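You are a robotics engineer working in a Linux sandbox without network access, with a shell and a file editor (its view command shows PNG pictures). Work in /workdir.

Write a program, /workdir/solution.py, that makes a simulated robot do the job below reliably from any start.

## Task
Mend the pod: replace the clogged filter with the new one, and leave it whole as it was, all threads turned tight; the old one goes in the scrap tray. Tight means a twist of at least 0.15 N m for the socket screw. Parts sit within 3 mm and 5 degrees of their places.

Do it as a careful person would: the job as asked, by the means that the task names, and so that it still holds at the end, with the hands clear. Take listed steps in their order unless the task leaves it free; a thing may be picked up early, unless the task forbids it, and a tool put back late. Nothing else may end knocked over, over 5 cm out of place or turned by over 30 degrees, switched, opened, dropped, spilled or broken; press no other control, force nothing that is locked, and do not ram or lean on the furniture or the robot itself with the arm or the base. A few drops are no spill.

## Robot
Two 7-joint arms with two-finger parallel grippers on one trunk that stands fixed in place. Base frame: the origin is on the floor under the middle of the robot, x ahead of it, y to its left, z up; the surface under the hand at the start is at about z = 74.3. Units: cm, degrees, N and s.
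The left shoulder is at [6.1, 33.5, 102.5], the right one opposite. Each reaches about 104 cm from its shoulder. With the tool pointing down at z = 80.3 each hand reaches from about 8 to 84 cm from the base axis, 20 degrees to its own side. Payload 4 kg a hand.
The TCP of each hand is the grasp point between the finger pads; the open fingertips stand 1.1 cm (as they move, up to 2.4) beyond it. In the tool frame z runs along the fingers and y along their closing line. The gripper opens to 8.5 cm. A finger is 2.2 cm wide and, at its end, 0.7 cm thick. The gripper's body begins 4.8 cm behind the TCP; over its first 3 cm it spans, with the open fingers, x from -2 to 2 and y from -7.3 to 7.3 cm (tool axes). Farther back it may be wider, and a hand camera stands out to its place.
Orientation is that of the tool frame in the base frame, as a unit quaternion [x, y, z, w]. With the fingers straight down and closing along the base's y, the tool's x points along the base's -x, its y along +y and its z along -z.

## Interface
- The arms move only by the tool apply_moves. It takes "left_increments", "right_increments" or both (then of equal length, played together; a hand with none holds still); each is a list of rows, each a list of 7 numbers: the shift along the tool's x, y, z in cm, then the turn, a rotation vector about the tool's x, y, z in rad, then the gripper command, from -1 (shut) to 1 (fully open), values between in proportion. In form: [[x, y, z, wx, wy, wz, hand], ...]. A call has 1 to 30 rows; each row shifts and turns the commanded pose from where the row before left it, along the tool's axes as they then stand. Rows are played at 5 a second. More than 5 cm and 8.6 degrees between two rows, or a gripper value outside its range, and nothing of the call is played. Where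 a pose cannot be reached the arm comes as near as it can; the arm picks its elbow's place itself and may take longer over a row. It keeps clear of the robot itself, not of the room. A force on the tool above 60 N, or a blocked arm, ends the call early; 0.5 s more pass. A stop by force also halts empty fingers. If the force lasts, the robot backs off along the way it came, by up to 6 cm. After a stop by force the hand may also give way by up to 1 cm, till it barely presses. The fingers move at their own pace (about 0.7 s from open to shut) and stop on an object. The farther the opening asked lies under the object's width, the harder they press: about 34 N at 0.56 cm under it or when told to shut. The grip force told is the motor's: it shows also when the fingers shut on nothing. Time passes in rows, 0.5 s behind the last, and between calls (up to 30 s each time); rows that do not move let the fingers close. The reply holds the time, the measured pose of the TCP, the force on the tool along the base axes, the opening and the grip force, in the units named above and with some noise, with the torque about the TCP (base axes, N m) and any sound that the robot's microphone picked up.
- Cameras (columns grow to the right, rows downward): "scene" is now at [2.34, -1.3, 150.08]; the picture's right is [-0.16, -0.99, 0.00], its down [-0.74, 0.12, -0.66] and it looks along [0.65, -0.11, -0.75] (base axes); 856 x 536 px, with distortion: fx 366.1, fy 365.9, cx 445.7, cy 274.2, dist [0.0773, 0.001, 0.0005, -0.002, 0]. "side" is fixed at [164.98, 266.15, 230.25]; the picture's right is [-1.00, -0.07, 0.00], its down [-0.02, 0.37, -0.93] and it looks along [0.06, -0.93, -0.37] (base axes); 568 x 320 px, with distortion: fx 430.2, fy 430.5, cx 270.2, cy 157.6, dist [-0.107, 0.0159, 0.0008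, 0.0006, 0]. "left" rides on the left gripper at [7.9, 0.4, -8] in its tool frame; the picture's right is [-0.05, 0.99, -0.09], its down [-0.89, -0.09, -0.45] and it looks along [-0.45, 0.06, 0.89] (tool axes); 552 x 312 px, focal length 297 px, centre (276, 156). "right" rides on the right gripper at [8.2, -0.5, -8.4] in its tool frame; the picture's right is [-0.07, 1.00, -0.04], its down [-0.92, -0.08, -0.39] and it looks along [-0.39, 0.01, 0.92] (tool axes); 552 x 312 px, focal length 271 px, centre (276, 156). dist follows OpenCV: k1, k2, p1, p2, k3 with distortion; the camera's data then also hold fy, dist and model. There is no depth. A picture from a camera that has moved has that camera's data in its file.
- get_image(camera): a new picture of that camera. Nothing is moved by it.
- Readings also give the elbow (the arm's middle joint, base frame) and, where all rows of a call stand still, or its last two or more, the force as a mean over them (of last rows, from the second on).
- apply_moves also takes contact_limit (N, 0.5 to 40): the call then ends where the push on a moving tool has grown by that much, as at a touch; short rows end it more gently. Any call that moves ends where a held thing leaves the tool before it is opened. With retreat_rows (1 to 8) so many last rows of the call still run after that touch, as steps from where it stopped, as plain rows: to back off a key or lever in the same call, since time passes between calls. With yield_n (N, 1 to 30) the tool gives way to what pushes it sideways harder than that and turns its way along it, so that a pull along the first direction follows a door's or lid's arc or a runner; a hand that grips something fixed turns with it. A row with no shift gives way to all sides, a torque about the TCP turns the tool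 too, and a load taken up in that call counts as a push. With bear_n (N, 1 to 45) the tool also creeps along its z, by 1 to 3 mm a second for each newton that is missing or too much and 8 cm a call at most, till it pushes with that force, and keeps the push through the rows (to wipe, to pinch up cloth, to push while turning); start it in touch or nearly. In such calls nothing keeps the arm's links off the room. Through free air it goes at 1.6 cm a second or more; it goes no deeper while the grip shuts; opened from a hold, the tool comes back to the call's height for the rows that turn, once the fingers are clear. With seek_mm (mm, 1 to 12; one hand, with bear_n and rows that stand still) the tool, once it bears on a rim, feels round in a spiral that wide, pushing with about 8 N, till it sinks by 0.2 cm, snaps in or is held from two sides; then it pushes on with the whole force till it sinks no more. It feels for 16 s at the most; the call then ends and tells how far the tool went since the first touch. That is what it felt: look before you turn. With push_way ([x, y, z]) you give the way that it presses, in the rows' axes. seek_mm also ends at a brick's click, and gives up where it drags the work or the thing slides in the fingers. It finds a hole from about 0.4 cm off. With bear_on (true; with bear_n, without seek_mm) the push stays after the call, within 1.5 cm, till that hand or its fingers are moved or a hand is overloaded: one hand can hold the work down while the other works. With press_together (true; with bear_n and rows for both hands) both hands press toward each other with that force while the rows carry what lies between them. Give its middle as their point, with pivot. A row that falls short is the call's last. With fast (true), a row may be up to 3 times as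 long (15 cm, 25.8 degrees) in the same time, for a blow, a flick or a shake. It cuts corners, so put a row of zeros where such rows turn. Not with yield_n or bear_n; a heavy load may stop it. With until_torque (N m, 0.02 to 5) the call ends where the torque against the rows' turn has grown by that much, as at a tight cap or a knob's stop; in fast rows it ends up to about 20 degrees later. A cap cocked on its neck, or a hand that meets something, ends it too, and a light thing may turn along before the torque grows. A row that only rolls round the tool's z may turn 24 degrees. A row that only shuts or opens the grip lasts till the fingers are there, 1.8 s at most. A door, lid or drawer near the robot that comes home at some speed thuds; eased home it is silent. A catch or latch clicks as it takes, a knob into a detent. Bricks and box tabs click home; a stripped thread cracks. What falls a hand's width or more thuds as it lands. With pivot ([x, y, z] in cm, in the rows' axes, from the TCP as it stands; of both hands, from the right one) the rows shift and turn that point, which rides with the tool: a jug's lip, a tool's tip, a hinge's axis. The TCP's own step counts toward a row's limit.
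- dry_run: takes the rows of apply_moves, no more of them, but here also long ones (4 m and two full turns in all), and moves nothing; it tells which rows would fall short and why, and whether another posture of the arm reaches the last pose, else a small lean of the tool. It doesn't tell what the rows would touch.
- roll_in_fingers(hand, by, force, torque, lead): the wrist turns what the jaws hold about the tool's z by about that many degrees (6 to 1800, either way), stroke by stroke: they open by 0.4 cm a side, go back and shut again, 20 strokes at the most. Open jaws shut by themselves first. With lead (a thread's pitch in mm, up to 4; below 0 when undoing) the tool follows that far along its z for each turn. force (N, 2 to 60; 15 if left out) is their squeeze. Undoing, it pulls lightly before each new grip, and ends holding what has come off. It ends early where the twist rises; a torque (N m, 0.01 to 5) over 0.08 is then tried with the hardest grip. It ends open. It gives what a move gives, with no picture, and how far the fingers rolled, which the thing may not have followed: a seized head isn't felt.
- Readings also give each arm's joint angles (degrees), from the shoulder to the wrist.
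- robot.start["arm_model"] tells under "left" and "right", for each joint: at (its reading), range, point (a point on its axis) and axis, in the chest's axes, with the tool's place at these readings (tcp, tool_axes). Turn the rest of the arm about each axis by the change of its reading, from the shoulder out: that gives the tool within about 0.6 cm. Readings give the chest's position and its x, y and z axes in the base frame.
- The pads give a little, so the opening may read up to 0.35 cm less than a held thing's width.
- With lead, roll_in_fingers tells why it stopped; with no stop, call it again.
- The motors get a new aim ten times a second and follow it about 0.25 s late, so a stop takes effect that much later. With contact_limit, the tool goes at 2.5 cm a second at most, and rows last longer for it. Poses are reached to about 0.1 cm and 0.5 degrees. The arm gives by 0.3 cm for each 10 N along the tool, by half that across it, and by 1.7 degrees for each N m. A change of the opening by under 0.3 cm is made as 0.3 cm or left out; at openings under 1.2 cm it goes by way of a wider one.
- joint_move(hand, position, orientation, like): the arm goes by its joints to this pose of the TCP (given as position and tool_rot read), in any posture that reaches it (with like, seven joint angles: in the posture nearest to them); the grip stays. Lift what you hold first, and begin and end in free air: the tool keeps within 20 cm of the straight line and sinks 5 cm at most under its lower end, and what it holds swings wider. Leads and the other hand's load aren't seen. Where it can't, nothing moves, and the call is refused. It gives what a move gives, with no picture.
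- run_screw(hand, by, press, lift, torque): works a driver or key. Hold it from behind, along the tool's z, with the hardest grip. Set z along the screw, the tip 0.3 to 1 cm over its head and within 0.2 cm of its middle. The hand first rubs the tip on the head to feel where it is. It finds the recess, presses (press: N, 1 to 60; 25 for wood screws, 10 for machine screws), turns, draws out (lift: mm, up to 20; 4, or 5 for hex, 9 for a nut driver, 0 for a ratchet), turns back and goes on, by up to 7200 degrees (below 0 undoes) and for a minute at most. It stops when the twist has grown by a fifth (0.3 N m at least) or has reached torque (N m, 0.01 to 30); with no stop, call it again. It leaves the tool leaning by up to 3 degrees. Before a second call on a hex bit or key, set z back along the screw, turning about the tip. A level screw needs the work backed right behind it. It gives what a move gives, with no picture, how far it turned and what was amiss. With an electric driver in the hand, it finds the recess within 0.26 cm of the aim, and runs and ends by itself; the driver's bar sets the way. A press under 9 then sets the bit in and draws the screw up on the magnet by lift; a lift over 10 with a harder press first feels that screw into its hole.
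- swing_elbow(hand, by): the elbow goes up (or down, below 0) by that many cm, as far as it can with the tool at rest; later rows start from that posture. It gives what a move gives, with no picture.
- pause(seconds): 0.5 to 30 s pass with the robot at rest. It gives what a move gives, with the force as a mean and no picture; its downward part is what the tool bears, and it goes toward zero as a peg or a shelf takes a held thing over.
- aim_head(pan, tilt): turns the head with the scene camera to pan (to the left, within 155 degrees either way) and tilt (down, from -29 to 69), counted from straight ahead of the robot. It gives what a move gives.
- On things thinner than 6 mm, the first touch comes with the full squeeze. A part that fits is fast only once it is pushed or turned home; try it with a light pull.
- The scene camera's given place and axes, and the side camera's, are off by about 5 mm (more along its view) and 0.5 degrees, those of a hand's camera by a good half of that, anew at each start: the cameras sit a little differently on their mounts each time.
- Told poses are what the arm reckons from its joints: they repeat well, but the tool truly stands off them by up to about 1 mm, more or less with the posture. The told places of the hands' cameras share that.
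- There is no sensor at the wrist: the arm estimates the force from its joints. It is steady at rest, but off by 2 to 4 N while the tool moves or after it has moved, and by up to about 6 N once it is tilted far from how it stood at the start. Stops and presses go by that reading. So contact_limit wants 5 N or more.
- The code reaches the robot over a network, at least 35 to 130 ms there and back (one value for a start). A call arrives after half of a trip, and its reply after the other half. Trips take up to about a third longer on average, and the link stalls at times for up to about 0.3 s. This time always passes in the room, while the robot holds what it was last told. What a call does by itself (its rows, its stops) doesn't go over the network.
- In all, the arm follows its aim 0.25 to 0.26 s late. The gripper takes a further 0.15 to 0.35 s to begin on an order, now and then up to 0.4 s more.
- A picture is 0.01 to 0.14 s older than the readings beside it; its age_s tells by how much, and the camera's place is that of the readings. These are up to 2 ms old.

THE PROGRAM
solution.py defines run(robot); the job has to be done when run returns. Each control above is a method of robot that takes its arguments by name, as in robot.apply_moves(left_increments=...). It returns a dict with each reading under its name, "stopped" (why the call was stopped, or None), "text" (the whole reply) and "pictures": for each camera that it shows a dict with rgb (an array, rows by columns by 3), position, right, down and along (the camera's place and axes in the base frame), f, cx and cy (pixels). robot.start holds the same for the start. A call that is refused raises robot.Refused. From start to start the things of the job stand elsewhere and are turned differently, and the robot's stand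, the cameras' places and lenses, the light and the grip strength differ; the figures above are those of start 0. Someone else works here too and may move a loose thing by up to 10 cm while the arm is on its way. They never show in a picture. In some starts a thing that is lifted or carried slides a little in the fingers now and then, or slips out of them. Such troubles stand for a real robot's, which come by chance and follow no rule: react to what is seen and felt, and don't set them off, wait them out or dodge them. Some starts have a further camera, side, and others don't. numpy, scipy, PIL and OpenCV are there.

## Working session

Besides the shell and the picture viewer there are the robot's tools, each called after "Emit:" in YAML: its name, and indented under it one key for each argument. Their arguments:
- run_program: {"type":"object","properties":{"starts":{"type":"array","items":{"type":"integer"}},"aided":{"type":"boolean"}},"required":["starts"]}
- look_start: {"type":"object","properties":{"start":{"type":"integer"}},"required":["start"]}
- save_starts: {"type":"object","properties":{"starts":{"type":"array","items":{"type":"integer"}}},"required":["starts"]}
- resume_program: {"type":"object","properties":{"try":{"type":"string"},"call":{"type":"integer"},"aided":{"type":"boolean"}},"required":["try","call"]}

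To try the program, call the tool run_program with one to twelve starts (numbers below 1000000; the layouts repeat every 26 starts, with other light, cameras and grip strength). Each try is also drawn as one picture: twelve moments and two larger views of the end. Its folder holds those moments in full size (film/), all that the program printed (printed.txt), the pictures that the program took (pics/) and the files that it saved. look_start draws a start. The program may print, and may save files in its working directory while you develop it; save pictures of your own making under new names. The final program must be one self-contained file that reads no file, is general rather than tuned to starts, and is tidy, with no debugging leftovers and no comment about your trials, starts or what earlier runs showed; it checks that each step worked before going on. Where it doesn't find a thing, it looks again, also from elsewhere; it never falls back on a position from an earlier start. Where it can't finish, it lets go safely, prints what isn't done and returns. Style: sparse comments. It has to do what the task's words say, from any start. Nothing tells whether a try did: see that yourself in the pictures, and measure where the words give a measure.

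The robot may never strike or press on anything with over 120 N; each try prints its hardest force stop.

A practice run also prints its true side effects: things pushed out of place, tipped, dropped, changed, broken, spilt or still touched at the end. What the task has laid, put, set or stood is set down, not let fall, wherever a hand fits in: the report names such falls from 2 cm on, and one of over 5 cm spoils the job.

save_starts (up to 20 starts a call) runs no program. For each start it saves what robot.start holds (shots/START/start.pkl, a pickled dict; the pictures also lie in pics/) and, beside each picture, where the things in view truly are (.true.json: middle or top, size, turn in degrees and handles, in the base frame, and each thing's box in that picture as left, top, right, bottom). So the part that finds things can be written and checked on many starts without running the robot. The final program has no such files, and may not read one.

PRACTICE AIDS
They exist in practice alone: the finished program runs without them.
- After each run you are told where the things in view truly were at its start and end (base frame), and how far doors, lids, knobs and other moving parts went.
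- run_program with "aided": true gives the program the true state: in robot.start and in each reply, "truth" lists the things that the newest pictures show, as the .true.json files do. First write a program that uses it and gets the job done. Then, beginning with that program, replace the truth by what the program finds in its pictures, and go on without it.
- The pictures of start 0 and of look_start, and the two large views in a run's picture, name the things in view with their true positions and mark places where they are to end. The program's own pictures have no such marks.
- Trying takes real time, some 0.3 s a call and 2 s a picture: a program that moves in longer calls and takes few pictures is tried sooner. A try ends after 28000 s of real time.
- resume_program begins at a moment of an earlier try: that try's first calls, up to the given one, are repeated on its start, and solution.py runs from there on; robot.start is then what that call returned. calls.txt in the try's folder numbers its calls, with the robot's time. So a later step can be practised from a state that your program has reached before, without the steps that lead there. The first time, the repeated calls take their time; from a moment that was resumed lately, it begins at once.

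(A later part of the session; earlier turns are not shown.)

```bash
cd /workdir && cat src/c_things.py src/d_arm.py
```

```text
from b_vision import *
# ---------------------------------------------------------------- the gripper and the things of the job

SCREW_Y, SHANK, SCREW_TOP, SOCKET, LEAD, THREAD = 6.32, 1.3, 2.1, 0.5, 0.125, 0.5  # THREAD is the engaged length
FILTER_SEAT, PLATE_SEAT, VALVE_SEAT, FLANGE, POD_TOP, PIN_Y = 4.6, 6.2, 7.1, 0.8, 9.45, 3.41
RACK_HOLES, KEY_FLOOR, SCREW_FLOOR, RACK_TOP, TRAY_FLOOR = (4.5, -1.0, -5.0), 0.6, 4.1, 5.0, 0.4
WIDE = 8.5


def tips(width):
    """How far the fingertips stand beyond the TCP at this opening."""
    return np.sqrt(5.7 ** 2 - (width / 2 - 0.55) ** 2) - 3.25


def mirrored(points):
    return np.array([(side * x, y, z) for x, y, z in points for side in (-1, 1)])


@cache
def gripper(width):
    tip, inner = tips(width), width / 2
    pad = mirrored((1.12, y, tip - back) for back, thickness in ((0, 0.8), (1, 1.3), (3.7, 1.8))
                   for y in (inner, inner + thickness))
    links = mirrored((2, y, z) for z, thickness in ((tip - 3.7, 1.8), (tip - 4.5, 3.2), (-4.8, 5.2 - inner / 2))
                     for y in (inner, inner + thickness))
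    body = [block(2, 7.3, -7.8, -4.8), block(4, 4.6, -31, -7.8), block(3.5, 3, -12.5, -7.5) + 7.5 * X]
    return Shape([part * [1, side, 1] for part in (pad, links) for side in (-1, 1)] + body, spacing=0.8)


@cache
def fingers(width):
    return Shape(gripper(width).solids[:4], spacing=5)


PAD_OUTLINE = (1.093, -2.662), (1.093, 0.652), (0.964, 0.953), (0.663, 1.082)
OPEN_PADS = Shape([mirrored((x, side * y, z) for x, z in PAD_OUTLINE for y in layer)
                   for layer in ((4.287, 4.439), (4.439, 4.957)) for side in (-1, 1)], spacing=0.2)

FOOT = block(4.15, 12.95, 0, 1.95)
CLOSED_POD = Shape([block(2.585, 7.61, 1.95, 7.0), block(2.555, 4.76, 7.0, POD_TOP), FOOT])
PINS = [drum(0.58, PLATE_SEAT, 7.35, y, 12) for y in (-PIN_Y, PIN_Y)]
BODY = Shape([block(2.59, 7.61, 1.95, PLATE_SEAT), FOOT, *PINS],
             [circle(d, PLATE_SEAT, y, 16) for d in (1.3, 0.77) for y in (-SCREW_Y, SCREW_Y)])
PLATE = Shape([block(2.585, 7.61, 0, FLANGE), block(2.555, 4.76, FLANGE, 3.25)],
              [circle(0.87, FLANGE, y, 10) for y in (-SCREW_Y, SCREW_Y)] + [circle(3.2, 0, sides=32)[::-1]]
              + [circle(d, 0, side * y, 10)[::-1] for d, y in ((0.87, SCREW_Y), (0.7, PIN_Y)) for side in (-1, 1)], 0.4)
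SCREW = Shape([drum(1.28, SHANK, SCREW_TOP, sides=16),
               np.r_[circle(0.5, 0, sides=12), drum(0.76, 0.2, SHANK, sides=12)]],
              [circle(0.72, SCREW_TOP, sides=12)], 0.14)
FILTER = Shape([np.r_[drum(3.0, 2.28, 2.86), circle(2.72, 3.0)], drum(2.9, 0.4, 2.28),
                np.r_[circle(2.72, 0), drum(3.0, 0.14, 0.4)]], [circle(1.66, 3.0)], 0.4)
VALVE = Shape([np.r_[drum(2.29, 0.55, 1.37), circle(2.0, 1.51)], np.r_[circle(1.2, 0), drum(1.5, 0.15, 0.7)],
               np.r_[drum(0.58, 1.3, 2.6, sides=12), circle(0.3, 2.78, sides=12)]], spacing=0.16, crease=60)
HANDLE_SECTION = [(a * y, b * z) for y, z in ((1.1, 0.71), (0.71, 1.1)) for a in (-1, 1) for b in (-1, 1)]
KEY = Shape([mirrored((x, k * y, 10.3 + k * z) for x, k in ((3.42, 1), (3.81, 0.65)) for y, z in HANDLE_SECTION),
             drum(0.66, 0, 9.2, sides=12)], spacing=0.3)
RACK = Shape([block(2.5, 7.0, 0, RACK_TOP)], [circle(0.82, RACK_TOP, y, 12) for y in RACK_HOLES])


@dataclass(eq=False)
class Grip:
    pose: np.ndarray  # of the tool in the thing's frame
    width: float
    opening: float
    squeeze: float


def downward(yaw=0.0, pitch=0.0):
    return turn(Z * yaw) @ turn(Y * -pitch) @ turn(X * 180)


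def pinches(frame, depth, width, pitches, corners=(0.0,), yaws=(0,), squeeze=None):
    """Grips on the frame's origin, this far behind the fingertips and, when pitched, nearer a corner of the pads."""
    slants = {(side * pitch, side * corner * min(pitch / 25, 1))
              for pitch, corner, side in product(pitches, corners, (-1, 1))}
    return [Grip(frame @ downward(yaw, pitch) @ shift(x=corner, z=depth - tips(width)),
                 width, min(width + 1.6, WIDE), width - 0.55 if squeeze is None else squeeze)
            for yaw in yaws for pitch, corner in sorted(slants)]


def tipped(tilt, spin=0.0):
    """The attitude of a thing whose top leans toward the robot."""
    return turn(Y * -tilt) @ turn(Z * spin)


class Thing:
    """A part with its tint, the ways to hold it and to lay it down, and where it is (None while not known).

    A tumble is an attitude in which it can be let go on the table, and the one into which it then tips.
    """

    def __init__(self, name, shape, tint, grips=(), lying=(), tumbles=()):
        self.name, self.shape, self.tint, self.grips = name, shape, tint, grips
        self.is_round = shape in (SCREW, FILTER, VALVE)
        self.rests = [np.eye(4), *map(self.resting, lying)]
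        self.tumbles = [(self.resting(before), self.resting(after)) for before, after in tumbles]
        self.pose = self.last_seen = self.berth = None
        self.seats, self.mirages = [], []  # where it was taken and was to go; where it turned out not to be

    def resting(self, attitude):
        corners = carry(attitude, self.shape.corners)
        return shift(*-(corners.min(0) + corners.max(0))[:2] / 2, -corners[:, 2].min()) @ attitude

    def spins(self, pose):
        return self.is_round and abs(pose[2, 2]) > 0.9

    def turned(self, places):
        """The (cost, pose) places, and those that look the same by a spin."""
        return [(cost, pose @ turn(Z * spin)) for cost, pose in places for spin in (AROUND if self.is_round else [0])]

    def near_seat(self, point):
        return any(norm((place_of(seat) - point)[:2]) < 2.5 for seat in self.seats)

    def lose(self):
        if self.pose is not None:
            self.last_seen, self.pose = self.pose, None

    def found_at(self, pose):
        """Of the poses that look alike, takes the one with y level if the thing is round, or else the least turned."""
        was = np.eye(4) if self.last_seen is None else self.last_seen
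        if self.is_round:
            self.pose = pose @ turn(Z * np.degrees(np.arctan2(pose[2, 1], pose[2, 0] + 1e-9)))
        else:
            self.pose = min(pose, pose @ turn(Z * 180), key=lambda twin: norm(turn_of(inv(was) @ twin)))


# A tint is about 1 for the usual colour of a thing, and 0 for that of the table.

def green(red, blue, light):
    return -red / 0.4


def grey_green(red, blue, light):
    return -red / 0.22 * (light < 0.1)


def scarlet(red, blue, light):
    return red / 0.58 * (blue > -0.3)


def white(red, blue, light):
    return (blue - red) / 0.2 * (red > -0.24) * (light > -0.8)


def yellow(red, blue, light):
    return -blue / 0.7


def brown(red, blue, light):
    return (red - blue) / 0.3 * (red > 0) * (red < 0.45)


def steel(red, blue, light):
    return (blue - red) / 0.2 * (red > -0.22) * (blue > 0)


def is_table(red, blue, light):
    return (abs(red) < 0.08) & (blue < 0.08) & (blue > -0.25) & (light > -0.5)


AROUND, ALONG, ACROSS, LEANS = range(0, 360, 30), (0, 180), (90, -90), (0, 12, 24, 36)
FILTER_GRIPS = (pinches(shift(z=2.5), 0.6, 3.0, LEANS, [0.5])
                + pinches(shift(z=1.6), 0.6, 3.0, range(45, 181, 15))
                + pinches(shift(z=1.5) @ turn(Y * 90), 0.4, 3.0, (0, 15), yaws=ACROSS))
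VALVE_GRIPS = (pinches(shift(z=1.35), 0.6, 2.3, LEANS, [0.5])
               + pinches(shift(z=1.1), 0.5, 2.3, range(48, 170, 14), [-0.5, 0, 0.5])
               + pinches(shift(z=2.3), 0.5, 0.58, range(0, 61, 12), [0.7]))
SCREW_GRIPS = (pinches(shift(z=1.7), 0.42, 1.3, range(0, 60, 8), [0, 0.25, 0.45, 0.65])
               + pinches(shift(z=1.7), 0.4, 1.3, range(30, 130, 12), [-0.7, 0, 0.7])
               + pinches(shift(z=0.5), 0.5, 0.8, (150, 160, 170, 180))
               + pinches(shift(z=1.05) @ turn(Y * 76), 0.3, 2.15, LEANS, [0.8], ACROSS))
PLATE_GRIPS = (pinches(shift(z=2.0), 1.3, 5.2, LEANS, yaws=ACROSS)
               + pinches(shift(z=1.2) @ turn(X * 180), 1.3, 5.2, LEANS, yaws=ACROSS))
DRIVING_GRIPS = pinches(shift(z=10.3), 2.1, 2.2, LEANS + (44,), yaws=ALONG, squeeze=0.0)
KEY_GRIPS = (DRIVING_GRIPS + pinches(shift(z=10.3), 0.3, 7.6, range(11, 140, 15), yaws=ACROSS, squeeze=0.0)
             + pinches(shift(z=5.5), 0.6, 0.62, range(120, 181, 15), yaws=ALONG + ACROSS, squeeze=0.0))
for way in (-1, 1):
    PLATE_GRIPS += pinches(shift(2.4 * way, 0, 1.63) @ turn(Y * 90 * way), 1.3, 3.25, LEANS, yaws=ACROSS)
    PLATE_GRIPS += pinches(shift(0, 4.1 * way, 1.0) @ turn(X * -124 * way), 1.0, 5.2, [0], yaws=ACROSS, squeeze=0.0)
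    for end in (-2.2, 2.2):
        KEY_GRIPS += pinches(shift(end, 0, 10.3) @ turn(X * 90 * way), 0.5, 2.2, LEANS, [0.3], ALONG, squeeze=0.0)
from c_things import *
# ---------------------------------------------------------------- the arms

class Mishap(Exception):
    """A step did not work and may be tried again."""


class Resistance(Mishap):
    """The hand met something on a slow move."""


class Fast(Mishap):
    """A thing could not be lifted."""


class Stuck(Exception):
    """The job cannot go on."""


HOME, STRAIGHT = (-30, 5, 0, 88, 0, 87, 0), (0, 2, 0, 90, 0, 88, 0)
FLIP = turn(X * 180)


def sunflower(count, pitch=0.06):
    """Level offsets that cover a growing disc evenly, beginning in its middle."""
    k = np.arange(count)
    return pitch * np.sqrt(k)[:, None] * np.c_[np.cos(2.4 * k), np.sin(2.4 * k), 0 * k]


class Link:
    """The robot and its latest readings."""

    def __init__(self, robot):
        self.robot, self.reply = robot, robot.start

    def call(self, control, **arguments):
        self.reply = getattr(self.robot, control)(**arguments)

    def view(self, camera):
        return View(self.robot.get_image(camera=camera)["pictures"][camera])


class Arm:
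    """Tracks the commanded pose (aim) of one hand, and the pose (hold) of what it holds in the tool's frame."""

    def __init__(self, link, side):
        self.link, self.side = link, side
        self.model = link.reply["arm_model"][side]
        self.chest = np.array(link.reply["chest position"], float)
        joints = np.array(self.model["point"], float)
        shoulder = np.r_[joints[0, :2], joints[1, 2]]
        self.shoulder = self.chest + shoulder
        self.upper, self.fore = norm(joints[3] - shoulder), norm(joints[5] - joints[3])
        self.hand = norm(joints[5] - self.model["tcp"])
        self.reach = self.upper + self.fore - 1.2
        self.bias, self.mount = np.zeros(3), np.eye(4)
        self.aim, self.opening = self.pose, WIDE
        self.camera = inv(self.pose) @ View(link.reply["pictures"][side]).camera
        self.home = self.pose_at(HOME)
        self.held = self.grip = self.hold = self.seen_hold = None

    def read(self, name):
        return self.link.reply[f"{self.side}_{name}"]

    @property
    def pose(self):
        pose = shift(*(self.read("position") + self.bias))
        pose[:3, :3] = Rotation.from_quat(self.read("tool_rot")).as_matrix()
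        return pose

    @property
    def width(self):
        return round(self.read("gripper_width"), 1)

    @property
    def pads(self):
        return self.pose @ shift(z=tips(self.width) - 1.2)

    def pose_at(self, angles):
        pose = shift(*self.model["tcp"])
        pose[:3, :3] = Rotation.from_matrix(np.transpose(self.model["tool_axes"])).as_matrix()
        for i in reversed(range(7)):
            change = angles[i] - self.model["at"][i]
            pose = turn_about(self.model["point"][i], np.multiply(self.model["axis"][i], change)) @ pose
        return shift(*self.chest) @ pose

    def take_posture(self, angles):
        pose = self.pose_at(angles)
        self.link.call("joint_move", hand=self.side, position=place_of(pose).tolist(), like=list(angles),
                       orientation=Rotation.from_matrix(pose[:3, :3]).as_quat().tolist())
        self.aim = self.pose

    @property
    def drift(self):
        """How far the joints that roll the arm's links are from the rest posture."""
        return abs(np.subtract(self.read("joint angles"), HOME)[:5:2]).max()

    def unfold(self):
        """Rises and goes to the rest posture, in which all joints are well within their ranges."""
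        self.play([shift(z=self.home[2, 3] - self.aim[2, 3]) @ self.aim])
        for detour in ([], [STRAIGHT], [(np.add(self.model["at"], STRAIGHT) / 2).tolist(), STRAIGHT]):
            try:
                for angles in detour + [HOME]:
                    self.take_posture(angles)
                return
            except self.link.robot.Refused:
                note("posture refused")  #DEV
                continue
        self.move([self.home])

    def wrist(self, pose):
        return pose[:3, 3] - self.hand * pose[:3, 2] - self.shoulder

    def attitude(self, pose):
        """The tool's lean from straight down as a rotation vector, the arm's bearing, and the tool's twist from it."""
        x, y, z = pose[:3, 2]
        lean = np.array([y, -x, 0]) * np.degrees(np.arccos(min(1, max(-1, -z)))) / (np.hypot(x, y) + 1e-12)
        bearing = np.degrees(np.arctan2(*self.wrist(pose)[1::-1]))
        return lean, bearing, wrap(yaw_of(turn(-lean) @ pose @ FLIP) - bearing)

    def strain(self, pose):
        """How awkward the pose is for the arm with its elbow up; infinite where it is out of range."""
        wrist = self.wrist(pose)
        span = norm(wrist)
        if not 32 < span < self.reach or pose[2, 2] > -0.15:
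            return np.inf
        lean, bearing, twist = self.attitude(pose)
        slope = (np.arcsin(wrist[2] / span)
                 - np.arccos((span ** 2 + self.fore ** 2 - self.upper ** 2) / (2 * span * self.fore)))
        forearm = np.r_[wrist[:2] / norm(wrist[:2]) * np.cos(slope), np.sin(slope)]
        bend = np.degrees(np.arccos(min(1, forearm @ pose[:3, 2])))
        if abs(twist) > 150 or bend > 110:
            return np.inf
        return ((norm(lean) / 25) ** 2 + (twist / 120) ** 2 + (bearing / 50) ** 2
                + max(0, span - self.reach + 2.5) ** 2 / 4 + max(0, 25 - bend) ** 2 / 25)

    def play(self, poses, stride=4.0, swing=8.4, **options):
        """Leads the tool through the poses. Returns whether it ran without a stop."""
        rows = []
        for pose in poses:
            change = inv(self.aim) @ pose
            way, vector = place_of(change), turn_of(change)
            count = int(max(norm(way) / stride, norm(vector) / swing)) + 1
            rows += [[*(way / count @ turn(vector * k / count)[:3, :3]), *np.radians(vector / count),
                      2 * self.opening / WIDE - 1] for k in range(count)]
            self.aim = pose
        for first in range(0, len(rows), 30):
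            options[f"{self.side}_increments"] = np.round(rows[first:first + 30], 7).tolist()
            self.link.call("apply_moves", **options)
            stopped = self.link.reply["stopped"] or ""
            cut_short = bool(stopped) or "out of reach" in self.link.reply["text"]
            trace(self, options)  #DEV
            if cut_short:
                self.aim = self.pose
            if self.held:
                self.held.pose = self.pose @ self.hold
                if "left the tool" in stopped or self.width < self.grip.width - 0.45:
                    thing, self.held = self.held, None
                    thing.lose()
                    raise Mishap(f"the {thing.name} slipped out of the fingers")
            if cut_short:
                return False
        return True

    def move(self, poses, **options):
        """A move through free air, after which the reading tells something about the commanded pose."""
        whole = self.play(poses, **options)
        lag = step_of(inv(self.aim) @ self.pose)
        if not whole or norm(lag[:3]) > 0.7:
            raise Mishap(f"the {self.side} arm was stopped on its way")
        self.aim = self.aim @ nudge(lag / 2)

    def creep(self, pose, force=9):
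        """A slow move that yields at a touch. A stop counts only if a light push meets something too."""
        for _ in range(4):
            if self.play([pose], stride=0.5, contact_limit=force):
                self.aim = self.aim @ nudge(step_of(inv(self.aim) @ self.pose) / 2)
                return
            before = self.pose
            way = place_of(pose) - place_of(before)
            if norm(way) < 0.3:
                return
            self.play([shift(*way * min(1, 0.4 / norm(way))) @ before])
            if norm(place_of(self.pose) - place_of(before)) < 0.18:
                self.play([shift(*way * -0.3 / norm(way)) @ before])
                break
        raise Resistance(f"the {self.side} hand met resistance")

    def set_fingers(self, opening):
        self.opening = opening
        self.play([self.aim, self.aim])

    def feel(self, pose):
        """Lets the tool down until it bears, and lifts it again. Returns how far above the pose it bore."""
        for height in np.arange(0.5, -1.3, -0.25):
            self.play([shift(z=height) @ pose], stride=0.6)
            left = self.pose[2, 3] - pose[2, 3]
            if left - height > 0.3:
                self.play([shift(z=2.5) @ pose], stride=1)
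                note("felt", left, self.read("contact_force"))  #DEV
                return left
        raise Mishap(f"the {self.side} hand did not touch the pod")

    def lower(self, goal, height, pecks=slice(1)):
        """Lets the tool down to goal in short steps from that height. Returns whether it got there.

        Where it meets a rim it pecks around, most widely along the pads, where a held thing can have shifted.
        """
        likely = sorted(sunflower(200, 0.075), key=lambda offset: np.hypot(norm(offset), 1.5 * offset @ goal[:3, 1]))
        self.creep(shift(z=height) @ goal)
        for offset in likely[pecks]:
            self.play([shift(*offset + height * Z) @ goal])
            left = height
            while left - height < 0.3:
                height = max(height - 0.45, -0.25)
                self.play([shift(*offset + height * Z) @ goal])
                left = self.pose[2, 3] - goal[2, 3]
                if left < 0.22 and height < -0.1:
                    return True
            note("rim", left, offset)  #DEV
            height = left + 0.15
            self.play([shift(*offset + (height + 0.2) * Z) @ goal])
        return False

    def view(self):
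        view = self.link.view(self.side)
        view.camera = shift(*self.bias) @ view.camera @ self.mount
        view.hands = [(fingers(self.width), self.pose)]
        return view

    def calibrate(self, views):
        """Finds how the camera sits on its bracket from the open fingers in its pictures, and corrects those views."""
        own = [copy(view) for view in views]
        for view in own:
            view.camera, view.screens = inv(view.hands[0][1]) @ view.camera, []
        offsets = np.concatenate([grid(1.1, 0.1) + z * Z for z in np.arange(-1.2, 1.3, 0.3)]) @ own[0].camera[:3, :3].T
        _, seen = max((view.slide(OPEN_PADS, np.eye(4), offsets, 1) for view in own), key=lambda found: found[0])
        seen = fit(own, OPEN_PADS, seen, (0.5, 0.5, 0.5, 0.3, 0.3, 0.3), own[0].camera, reach=4)
        note("calibrated", step_of(inv(own[0].camera) @ inv(seen) @ own[0].camera), [v.match(OPEN_PADS, seen) for v in own])  #DEV
        if max(view.match(OPEN_PADS, seen) for view in own) < 0.4:
            raise Mishap(f"the {self.side} camera does not show the fingers")
        correction = inv(own[0].camera) @ inv(seen) @ own[0].camera
        self.mount = self.mount @ correction
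        for view in views:
            view.camera = view.camera @ correction
```

```bash
cd /workdir && cat src/e_bench.py
```

```text
from d_arm import *
# ---------------------------------------------------------------- what stands where

FAINT, SURE = 0.25, 0.42  # the edge matches from which a thing is worth a closer look, and counts as seen
NOTHING = 0.0, None


def best_of(scored):
    return max(scored, key=lambda pair: pair[0], default=NOTHING)


def best_few(scored, count):
    return sorted(scored, key=lambda pair: -pair[0])[:count]


def likeness(views, tints, shape, pose):
    """How well the views show the shape, by its edges, its colour and, as a screw's edges are faint, its salience."""
    core, has_colour, scores = carry(pose, shape.core), False, []
    for view, tinted in zip(views, tints):
        shown = core[view.sees(core)]
        has_colour |= len(shown) > 0 and (sample(tinted, view.project(shown)) > 0.3).mean() > 0.3
        scores.append(view.match(shape, pose) + (view.salience(shape, pose) / 2 - 0.08 if shape is SCREW else 0))
    return np.average(sorted(scores), weights=[0.3] + [1] * (len(views) - 1)) * (1 if has_colour else 0.35)


def chart(points):
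    return (points[..., :2] + (0, 80)) * 5


@cache
def attitudes(is_round):
    spins = [0] if is_round else range(0, 180, 15)
    return [turn(Z * yaw) @ tipped(tilt, spin) for tilt in range(15, 180, 15)
            for yaw in np.arange(0, 360, 15 / np.sin(np.radians(tilt))) for spin in spins]


def let_down(views, relief, shape, attitude, spots, blur):
    """The best match, and its pose, of the shape over one of the spots, whose z tells its height over the relief."""
    pose = attitude @ shift(*-shape.middle)
    points = carry(pose, shape.corners[::len(shape.corners) // 40 + 1])
    points = np.r_[points, carry(pose, shape.points[::len(shape.points) // 40 + 1])]
    places = spots + (sample(relief, chart(spots[:, None] + points))[..., 0] - points[:, 2]).max(1)[:, None] * Z
    centre = np.median(places, 0)
    scores = sum(view.scores(shape, shift(*centre) @ pose, places - centre, blur, 10000) for view in views)
    return scores.max(), shift(*places[scores.argmax()]) @ pose


class Bench:
    """The table and the things on it, as far as the pictures have shown them."""

    def __init__(self):
        self.table = 74.3  # the nominal height, until the pod has been measured
        self.pod = Thing("pod", CLOSED_POD, green)
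        self.rack = Thing("rack", RACK, grey_green)
        self.leaflet = Thing("leaflet", None, white)
        self.tray = Thing("scrap tray", None, scarlet)
        self.key = Thing("hex key", KEY, yellow, KEY_GRIPS,
                         [tipped(tilt, spin) for tilt in (90, 135) for spin in ACROSS] + [tipped(180)])
        self.key.rests[0] = shift(z=KEY_FLOOR)
        self.plate = Thing("suction plate", PLATE, green, PLATE_GRIPS,
                           [tipped(90, spin) for spin in ALONG] + [tipped(180)],
                           [(tipped(42 if spin in ALONG else 67, spin), tipped(0, spin)) for spin in ALONG + ACROSS])
        self.valve = Thing("touch valve", VALVE, brown, VALVE_GRIPS, [tipped(49), tipped(90), tipped(125)])
        self.old, self.new = (Thing(name, FILTER, tint, FILTER_GRIPS, [tipped(90), tipped(180)])
                              for name, tint in (("clogged filter", brown), ("new filter", white)))
        self.screws = [Thing("socket screw", SCREW, steel, SCREW_GRIPS, [tipped(76), tipped(90), tipped(180)],
                             [(tipped(125), tipped(76))]) for _ in range(2)]
        self.things = [self.pod, self.rack, self.leaflet, self.tray, self.key, self.plate, self.valve, self.old,
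                       self.new, *self.screws]
        self.overview = self.bare = None

    def obstacles(self, but=None):
        return [(thing.shape, thing.pose) for thing in self.things if thing.pose is not None and thing is not but]

    def covers(self, points, margin=0):
        """Whether the points lie in the work area around the pod."""
        if self.pod.pose is None:
            return within_reach(points)
        return (abs(carry(inv(self.pod.pose), points)[..., :2]) + margin < (35, 62)).all(-1)

    def room(self, shape, pose, but=None):
        return min(gap(shape, pose, self.obstacles(but)), carry(pose, shape.corners)[:, 2].min() - self.table)

    def clearing(self, thing, pose):
        """How far the thing has to rise from this pose to be free of all others."""
        return next((z for z in np.arange(0.4, 8, 0.2) if self.room(thing.shape, shift(z=z) @ pose, thing) > 0.3), 8)

    def register(self, view):
        """Shifts the view's camera so that the pod or the rack, whichever is under the key, shows where it is."""
        shape, pose = min((CLOSED_POD, self.pod.pose), (RACK, self.rack.pose),
                          key=lambda base: norm(place_of(base[1] - self.key.pose)))
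        view.screens = view.hands + [(KEY, self.key.pose)]
        seen = fit([view], shape, pose, (0.2, 0.2, 0.03, 0, 0, 0), view.camera, 5)
        note("reg", view.match(shape, seen), place_of(seen - pose))  #DEV
        view.camera = pose @ inv(seen) @ view.camera
        view.screens = view.hands + self.obstacles(but=self.key)

    def tinted(self, view, thing):
        view.screens = view.hands + self.obstacles(but=thing)
        return thing.tint(*view.hues(self.table).transpose(2, 0, 1)).astype(np.float32)

    def settle(self, view, tinted, thing, pose, reach):
        """Fits a thing that rests on a level face. Returns how surely it is there, and its pose."""
        pose = fit([view], thing.shape, pose, (1, 1, 0, 0, 0, 0 if thing.spins(pose) else 8), reach=reach)
        return likeness([view], [tinted], thing.shape, pose), pose

    def follow(self, view, thing):
        """Looks for the thing close to where it should be and updates its pose. Returns whether it is there."""
        tinted = self.tinted(view, thing)
        if thing is self.key and tilt_of(thing.pose) < 10:
            pose = fit([view], KEY, thing.pose, (0.01, 0.01, 0, 1, 1, 8), reach=12)
            score = view.match(KEY, pose)
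        else:
            slid = view.slide(thing.shape, thing.pose, grid(1.5, 1.5 / view.scale(thing.pose)), 1)[1]
            score, pose = best_of(self.settle(view, tinted, thing, guess, 5) for guess in (thing.pose, slid))
        note("follow", thing.name, score, step_of(inv(thing.pose) @ pose), show=(view, thing, pose))  #DEV
        is_there = score > (SURE if tilt_of(pose) < 10 else FAINT / 2)
        if is_there:
            thing.pose = pose
        return is_there

    def blobs(self, view, tinted):
        """The patches of tinted pixels that no known thing accounts for, each as its pixels."""
        mask = cv2.medianBlur(tinted.astype(np.uint8), 3)
        for shape, pose in view.screens:
            for solid in shape.solids:
                covered = view.silhouette(carry(pose, solid))
                if (covered & tinted).sum() > 0.25 * covered.sum():
                    mask &= 1 - cv2.dilate(covered, np.ones((5, 5), np.uint8))
        pixels = np.argwhere(mask)[:, ::-1]
        mask[tuple(pixels[~self.covers(view.on_level(pixels, self.table))].T[::-1])] = 0
        _, labels, measures, _ = cv2.connectedComponentsWithStats(cv2.medianBlur(mask, 3))
        largest = 1 + np.argsort(-measures[1:, cv2.CC_STAT_AREA])[:10]
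        return [np.argwhere(labels == label)[:, ::-1] for label in largest]

    def spot(self, view, thing):
        """The best match of the thing anywhere on the table in this picture, and its pose."""
        tinted, shape, found, middles = self.tinted(view, thing), thing.shape, [], []
        blobs = [blob for level in (0.6, 1.0, 0.35) for blob in self.blobs(view, tinted > level)]
        if thing is self.tray:
            return next(filter(None, (self.outline_tray(view, blob) for blob in blobs)), NOTHING)
        for blob in blobs:
            middle = blob.mean(0)
            size = shape.size * view.scale(shift(*view.on_level(middle, self.table + shape.middle[2] / 2)[0]))
            if not 0.02 < len(blob) / size ** 2 < 1 or any(norm(middle - other) < size / 10 for other in middles):
                continue
            middles.append(middle)
            for rest in thing.rests:
                centre = view.on_level(middle, self.table + carry(rest, shape.middle)[2])[0]
                yaws = [0] if thing.spins(rest) else range(-90, 270 if thing.is_round else 90, 10)
                poses = [upright(centre, yaw) @ shift(*-carry(rest, shape.middle)) @ rest for yaw in yaws]
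                offsets = grid(1 + shape.size / 8, shape.size / 40)
                guesses = best_few((view.slide(shape, pose, offsets, size / 80) for pose in poses), 3)
                found += [self.settle(view, tinted, thing, pose, 2 + size / 30) for _, pose in guesses]
        others = [] if thing in (self.key, self.rack) else self.obstacles(but=thing)
        found = [(score - 0.1 * (abs(pose[2, 2]) < 0.9), pose) for score, pose in found
                 if gap(shape, pose, others) > -0.3]
        note("spot", thing.name, len(middles), sorted({round(f[0], 2) for f in found})[-3:], show=(view, thing, best_of(found)[1]))  #DEV
        return best_of(found)

    def notice(self, view, thing):
        """Sets the thing's pose if the picture shows it. Returns whether it does."""
        score, pose = self.spot(view, thing)
        if score > SURE:
            thing.found_at(pose)
        return score > SURE

    def bases(self, thing):
        """What the thing could lie on or against. Smaller things give way to it."""
        return [(shape, pose) for shape, pose in self.obstacles(but=thing) if shape.size > 0.9 * thing.shape.size]

    def relief(self, thing):
        """The heights of the table and the thing's bases, as a chart."""
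        heights = np.full((800, 600), self.table, np.float32)
        solids = [carry(pose, solid) for shape, pose in self.bases(thing) if shape is not self.leaflet.shape
                  for solid in shape.solids]
        for corners in sorted(solids, key=lambda corners: corners[:, 2].max()):
            cv2.fillConvexPoly(heights, cv2.convexHull(chart(corners).round().astype(np.int32)), corners[:, 2].max())
        return cv2.erode(heights, np.ones((3, 3)))

    def oddness(self, thing, pose, relief):
        """How unlikely a lost thing is there: buried, in its twin's place, in the air, off balance or upside down."""
        shape, corners, middle = thing.shape, carry(pose, thing.shape.corners), carry(pose, thing.shape.middle)
        twins = [(shape, other.pose) for other in self.things if other.shape is shape and other.pose is not None]
        heights = corners[:, 2] - sample(relief, chart(corners))[:, 0]
        props = np.r_[corners[heights < 0.5], contacts(shape, pose, self.obstacles(), 0.4)]
        room = min(gap(shape, pose, self.bases(thing)), corners[:, 2].min() - self.table)
        is_buried = np.quantile(heights, 0.7) < 0.4 or room < -0.7 and not thing.near_seat(middle)
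        if is_buried or gap(shape, pose, twins) < -0.2 or not len(props):
            return np.inf
        overhang = -((props - middle) @ circle(2, 0).T).max(0).min()
        errors = sum(norm(carry(pose - other, [shape.middle, 0 * Z])) < shape.size / 3 for other in thing.mirages)
        return 0.1 * (overhang > 0.15 * shape.size) + 0.08 * (thing.is_round and pose[2, 2] < -0.9) + 0.04 * errors

    def locate(self, views, thing, point):
        """Finds the thing near a point in views from several sides, however it lies and on whatever."""
        shape, relief = thing.shape, self.relief(thing)
        tints, open_views = [self.tinted(view, thing) for view in views], []
        for view in views:
            view.discount_screens()
            open_views.append(copy(view))
            open_views[-1].screens = view.hands
        pixels = shape.size * views[0].scale(shift(*point))
        step = max(0.14, shape.size / 35)

        def guesses(attitudes, spots, count):
            blur = 0.5 + pixels / 70
            return best_few((let_down(open_views, relief, shape, each, spots, blur) for each in attitudes), count)

        def judged(pose, is_level):
            freedom = (1, 1, 0, 0, 0, 0 if thing.spins(pose) else 8) if is_level else (1, 1, 1, 8, 8, 8)
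            pose = fit(views, shape, pose, freedom, shift(*carry(pose, shape.middle)), 2 + pixels / 25)
            score = likeness(views, tints, shape, pose) + 0.04 * is_level - self.oddness(thing, pose, relief)
            return max(score, 0.0), pose

        spots = grid(12, step) + point * (1, 1, 0)
        tops = spots + (sample(relief, chart(spots.reshape(-1, int(len(spots) ** 0.5), 3))).reshape(-1, 1) + 1) * Z
        spread, shown = np.ones((int(pixels / 3), int(pixels / 3))), 0
        for view, tinted in zip(views, tints):
            columns, rows = view.project(tops).clip(0, view.size - 1).astype(int).T
            shown += cv2.dilate(cv2.medianBlur(tinted, 3), spread)[rows, columns] > 0.4
        spots = spots[shown > 1]
        tiles = np.unique((spots - point)[:, :2] // (2.5 + shape.size / 2), axis=0, return_inverse=True)[1].ravel()
        level = [turn(Z * yaw) @ turn(turn_of(rest)) for rest in thing.rests
                 for yaw in ([0] if thing.spins(rest) else range(0, 360 if thing.is_round else 180, 12))]
        rough = best_few((guess for tile in set(tiles) for guess in guesses(level, spots[tiles == tile], 3)), 15)
        starts = thing.seats + [thing.last_seen] * (thing.last_seen is not None) + [pose for _, pose in rough]
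        found = [judged(pose, is_level) for pose in starts for is_level in (True, False)]
        places = []
        for _, pose in best_few((pair for pair in found if pair[0] > FAINT), 10) + rough:
            middle = carry(pose, shape.middle) * (1, 1, 0)
            if best_of(found)[0] > 0.7 or len(places) == 3:
                break
            if all(norm(middle - place) > shape.size / 2 for place in places):
                places.append(middle)
                for sunk in (0, 0.5, 1.0) if thing.is_round and thing.near_seat(middle) else [0]:
                    askew = guesses(attitudes(thing.is_round), grid(shape.size / 4, step) + middle - sunk * Z, 12)
                    found += [judged(pose, False) for _, pose in askew]
        note("locate", thing.name, len(spots), len(places), sorted({round(f[0], 2) for f in found})[-4:], views=views, bench=self, point=point, show=(views[0], thing, best_of(found)[1]))  #DEV
        return best_of(found)

    def shows_stem(self, view):
        """Whether the valve's brass stem shows against the dark pad of the closed pod."""
        red, blue, _ = view.hues(self.table).astype(np.float32).transpose(2, 0, 1)
        stem, pad = (sample(red - blue, view.project(carry(self.pod.pose, points + POD_TOP * Z)))
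                     for points in (grid(0.3, 0.1) + 0.2 * Z, circle(2, 0)))
        note("stem", np.quantile(stem, 0.8) - np.median(pad))  #DEV
        return np.quantile(stem, 0.8) - np.median(pad) > 0.15

    def outline_tray(self, view, blob):
        hull = cv2.convexHull(blob.astype(np.int32))[:, 0]
        foot, rim = (view.on_level(hull, self.table + z)[:, :2].astype(np.float32) for z in (0.6, 2.9))
        area, outline = cv2.intersectConvexConvex(cv2.convexHull(foot), cv2.convexHull(rim))
        if area < 90:
            return None
        centre, sides, yaw = cv2.minAreaRect(outline)
        note("tray", centre, sides, yaw, area / np.prod(sides))  #DEV
        if min(sides) < 9 or max(sides) > 16 or area < 0.85 * np.prod(sides):
            return None
        x, y = np.array(sides) / 2
        walls = [wall * [side, side, 1] for side in (-1, 1)
                 for wall in (block(0.15, y, 0, 3.1) + (x - 0.15) * X, block(x, 0.15, 0, 3.1) + (y - 0.15) * Y)]
        self.tray.shape = Shape([block(x, y, 0, TRAY_FLOOR)] + walls)
        return 1.0, upright((*centre, self.table), yaw)

    def survey(self, view):
        """Notes from a wide view where the table is bare and where the leaflet's board leans."""
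        self.overview = view
        blobs = self.blobs(view, self.tinted(view, self.leaflet) > 0.45)
        self.bare = cv2.medianBlur(is_table(*view.hues(self.table).transpose(2, 0, 1)).astype(np.uint8), 5)
        feet = []
        for blob in blobs:
            lowest = blob[::-1][np.unique(blob[::-1, 0], return_index=True)[1]]
            spots = view.on_level(lowest, self.table)
            for yaw in np.arange(-40, 40, 0.5):
                frame = upright(place_of(self.pod.pose), yaw)
                behind, along = carry(inv(frame), spots).T[:2]
                lines = (abs(behind[:, None] - behind) < 0.4) & (behind > 5) & (behind < 30) & (abs(along) < 40)
                line = lines[lines.sum(1).argmax()]
                if line.sum() > 15 * view.scale(frame):
                    ends = along[line].min(), along[line].max()
                    feet.append((line.sum(), (frame @ shift(behind[line].mean()), ends)))
        if feet:
            self.leaflet.pose, ends = best_of(feet)[1]
            self.leaflet.shape = Shape([np.array([(x, y, z) for x, z in ((0, 0), (19, 0), (17, 28)) for y in ends])])

    def free_places(self, thing, near, count=3):
        """Level poses on the bare table, near a point and apart from each other, with room for thing and fingers."""
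        size, places = thing.shape.size, []
        room = Shape([drum(size, 0, 3)], spacing=2)
        spots = grid(60, 2) + (60, 0, self.table)
        for spot in sorted(spots[self.covers(spots, 8)], key=lambda spot: norm(spot - near)):
            if len(places) < count and all(norm(spot - place_of(place)) > 9 for place in places):
                around = spot + np.concatenate([circle(k * (size + 5), 0) for k in (0.2, 0.4, 0.6, 0.8, 1)])
                bare = sample(self.bare, self.overview.project(around)).all()
                if bare and gap(room, shift(*spot), self.obstacles(but=thing)) > 4.5:
                    places.append(upright(spot, yaw_of(self.pod.pose)))
        return places

    def stopovers(self, thing, near):
        """Costs and poses at which the thing can be left for a while, each with the pose in which it then rests."""
        berths = [] if thing.berth is None else [thing.berth @ turn(Z * yaw) for yaw in AROUND]
        yield from ((0, berth, berth) for berth in berths)
        rests = [(3, rest, rest) for rest in thing.rests[thing is self.key:]] + [(5, *pair) for pair in thing.tumbles]
        for place, (cost, before, after) in product(self.free_places(thing, near), rests):
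            for yaw in [0] if thing.spins(before) else (0, 30, -30, 60, -60, 90, -90, 135, -135, 180):
                yield cost, place @ turn(Z * yaw) @ before, place @ turn(Z * yaw) @ after
```

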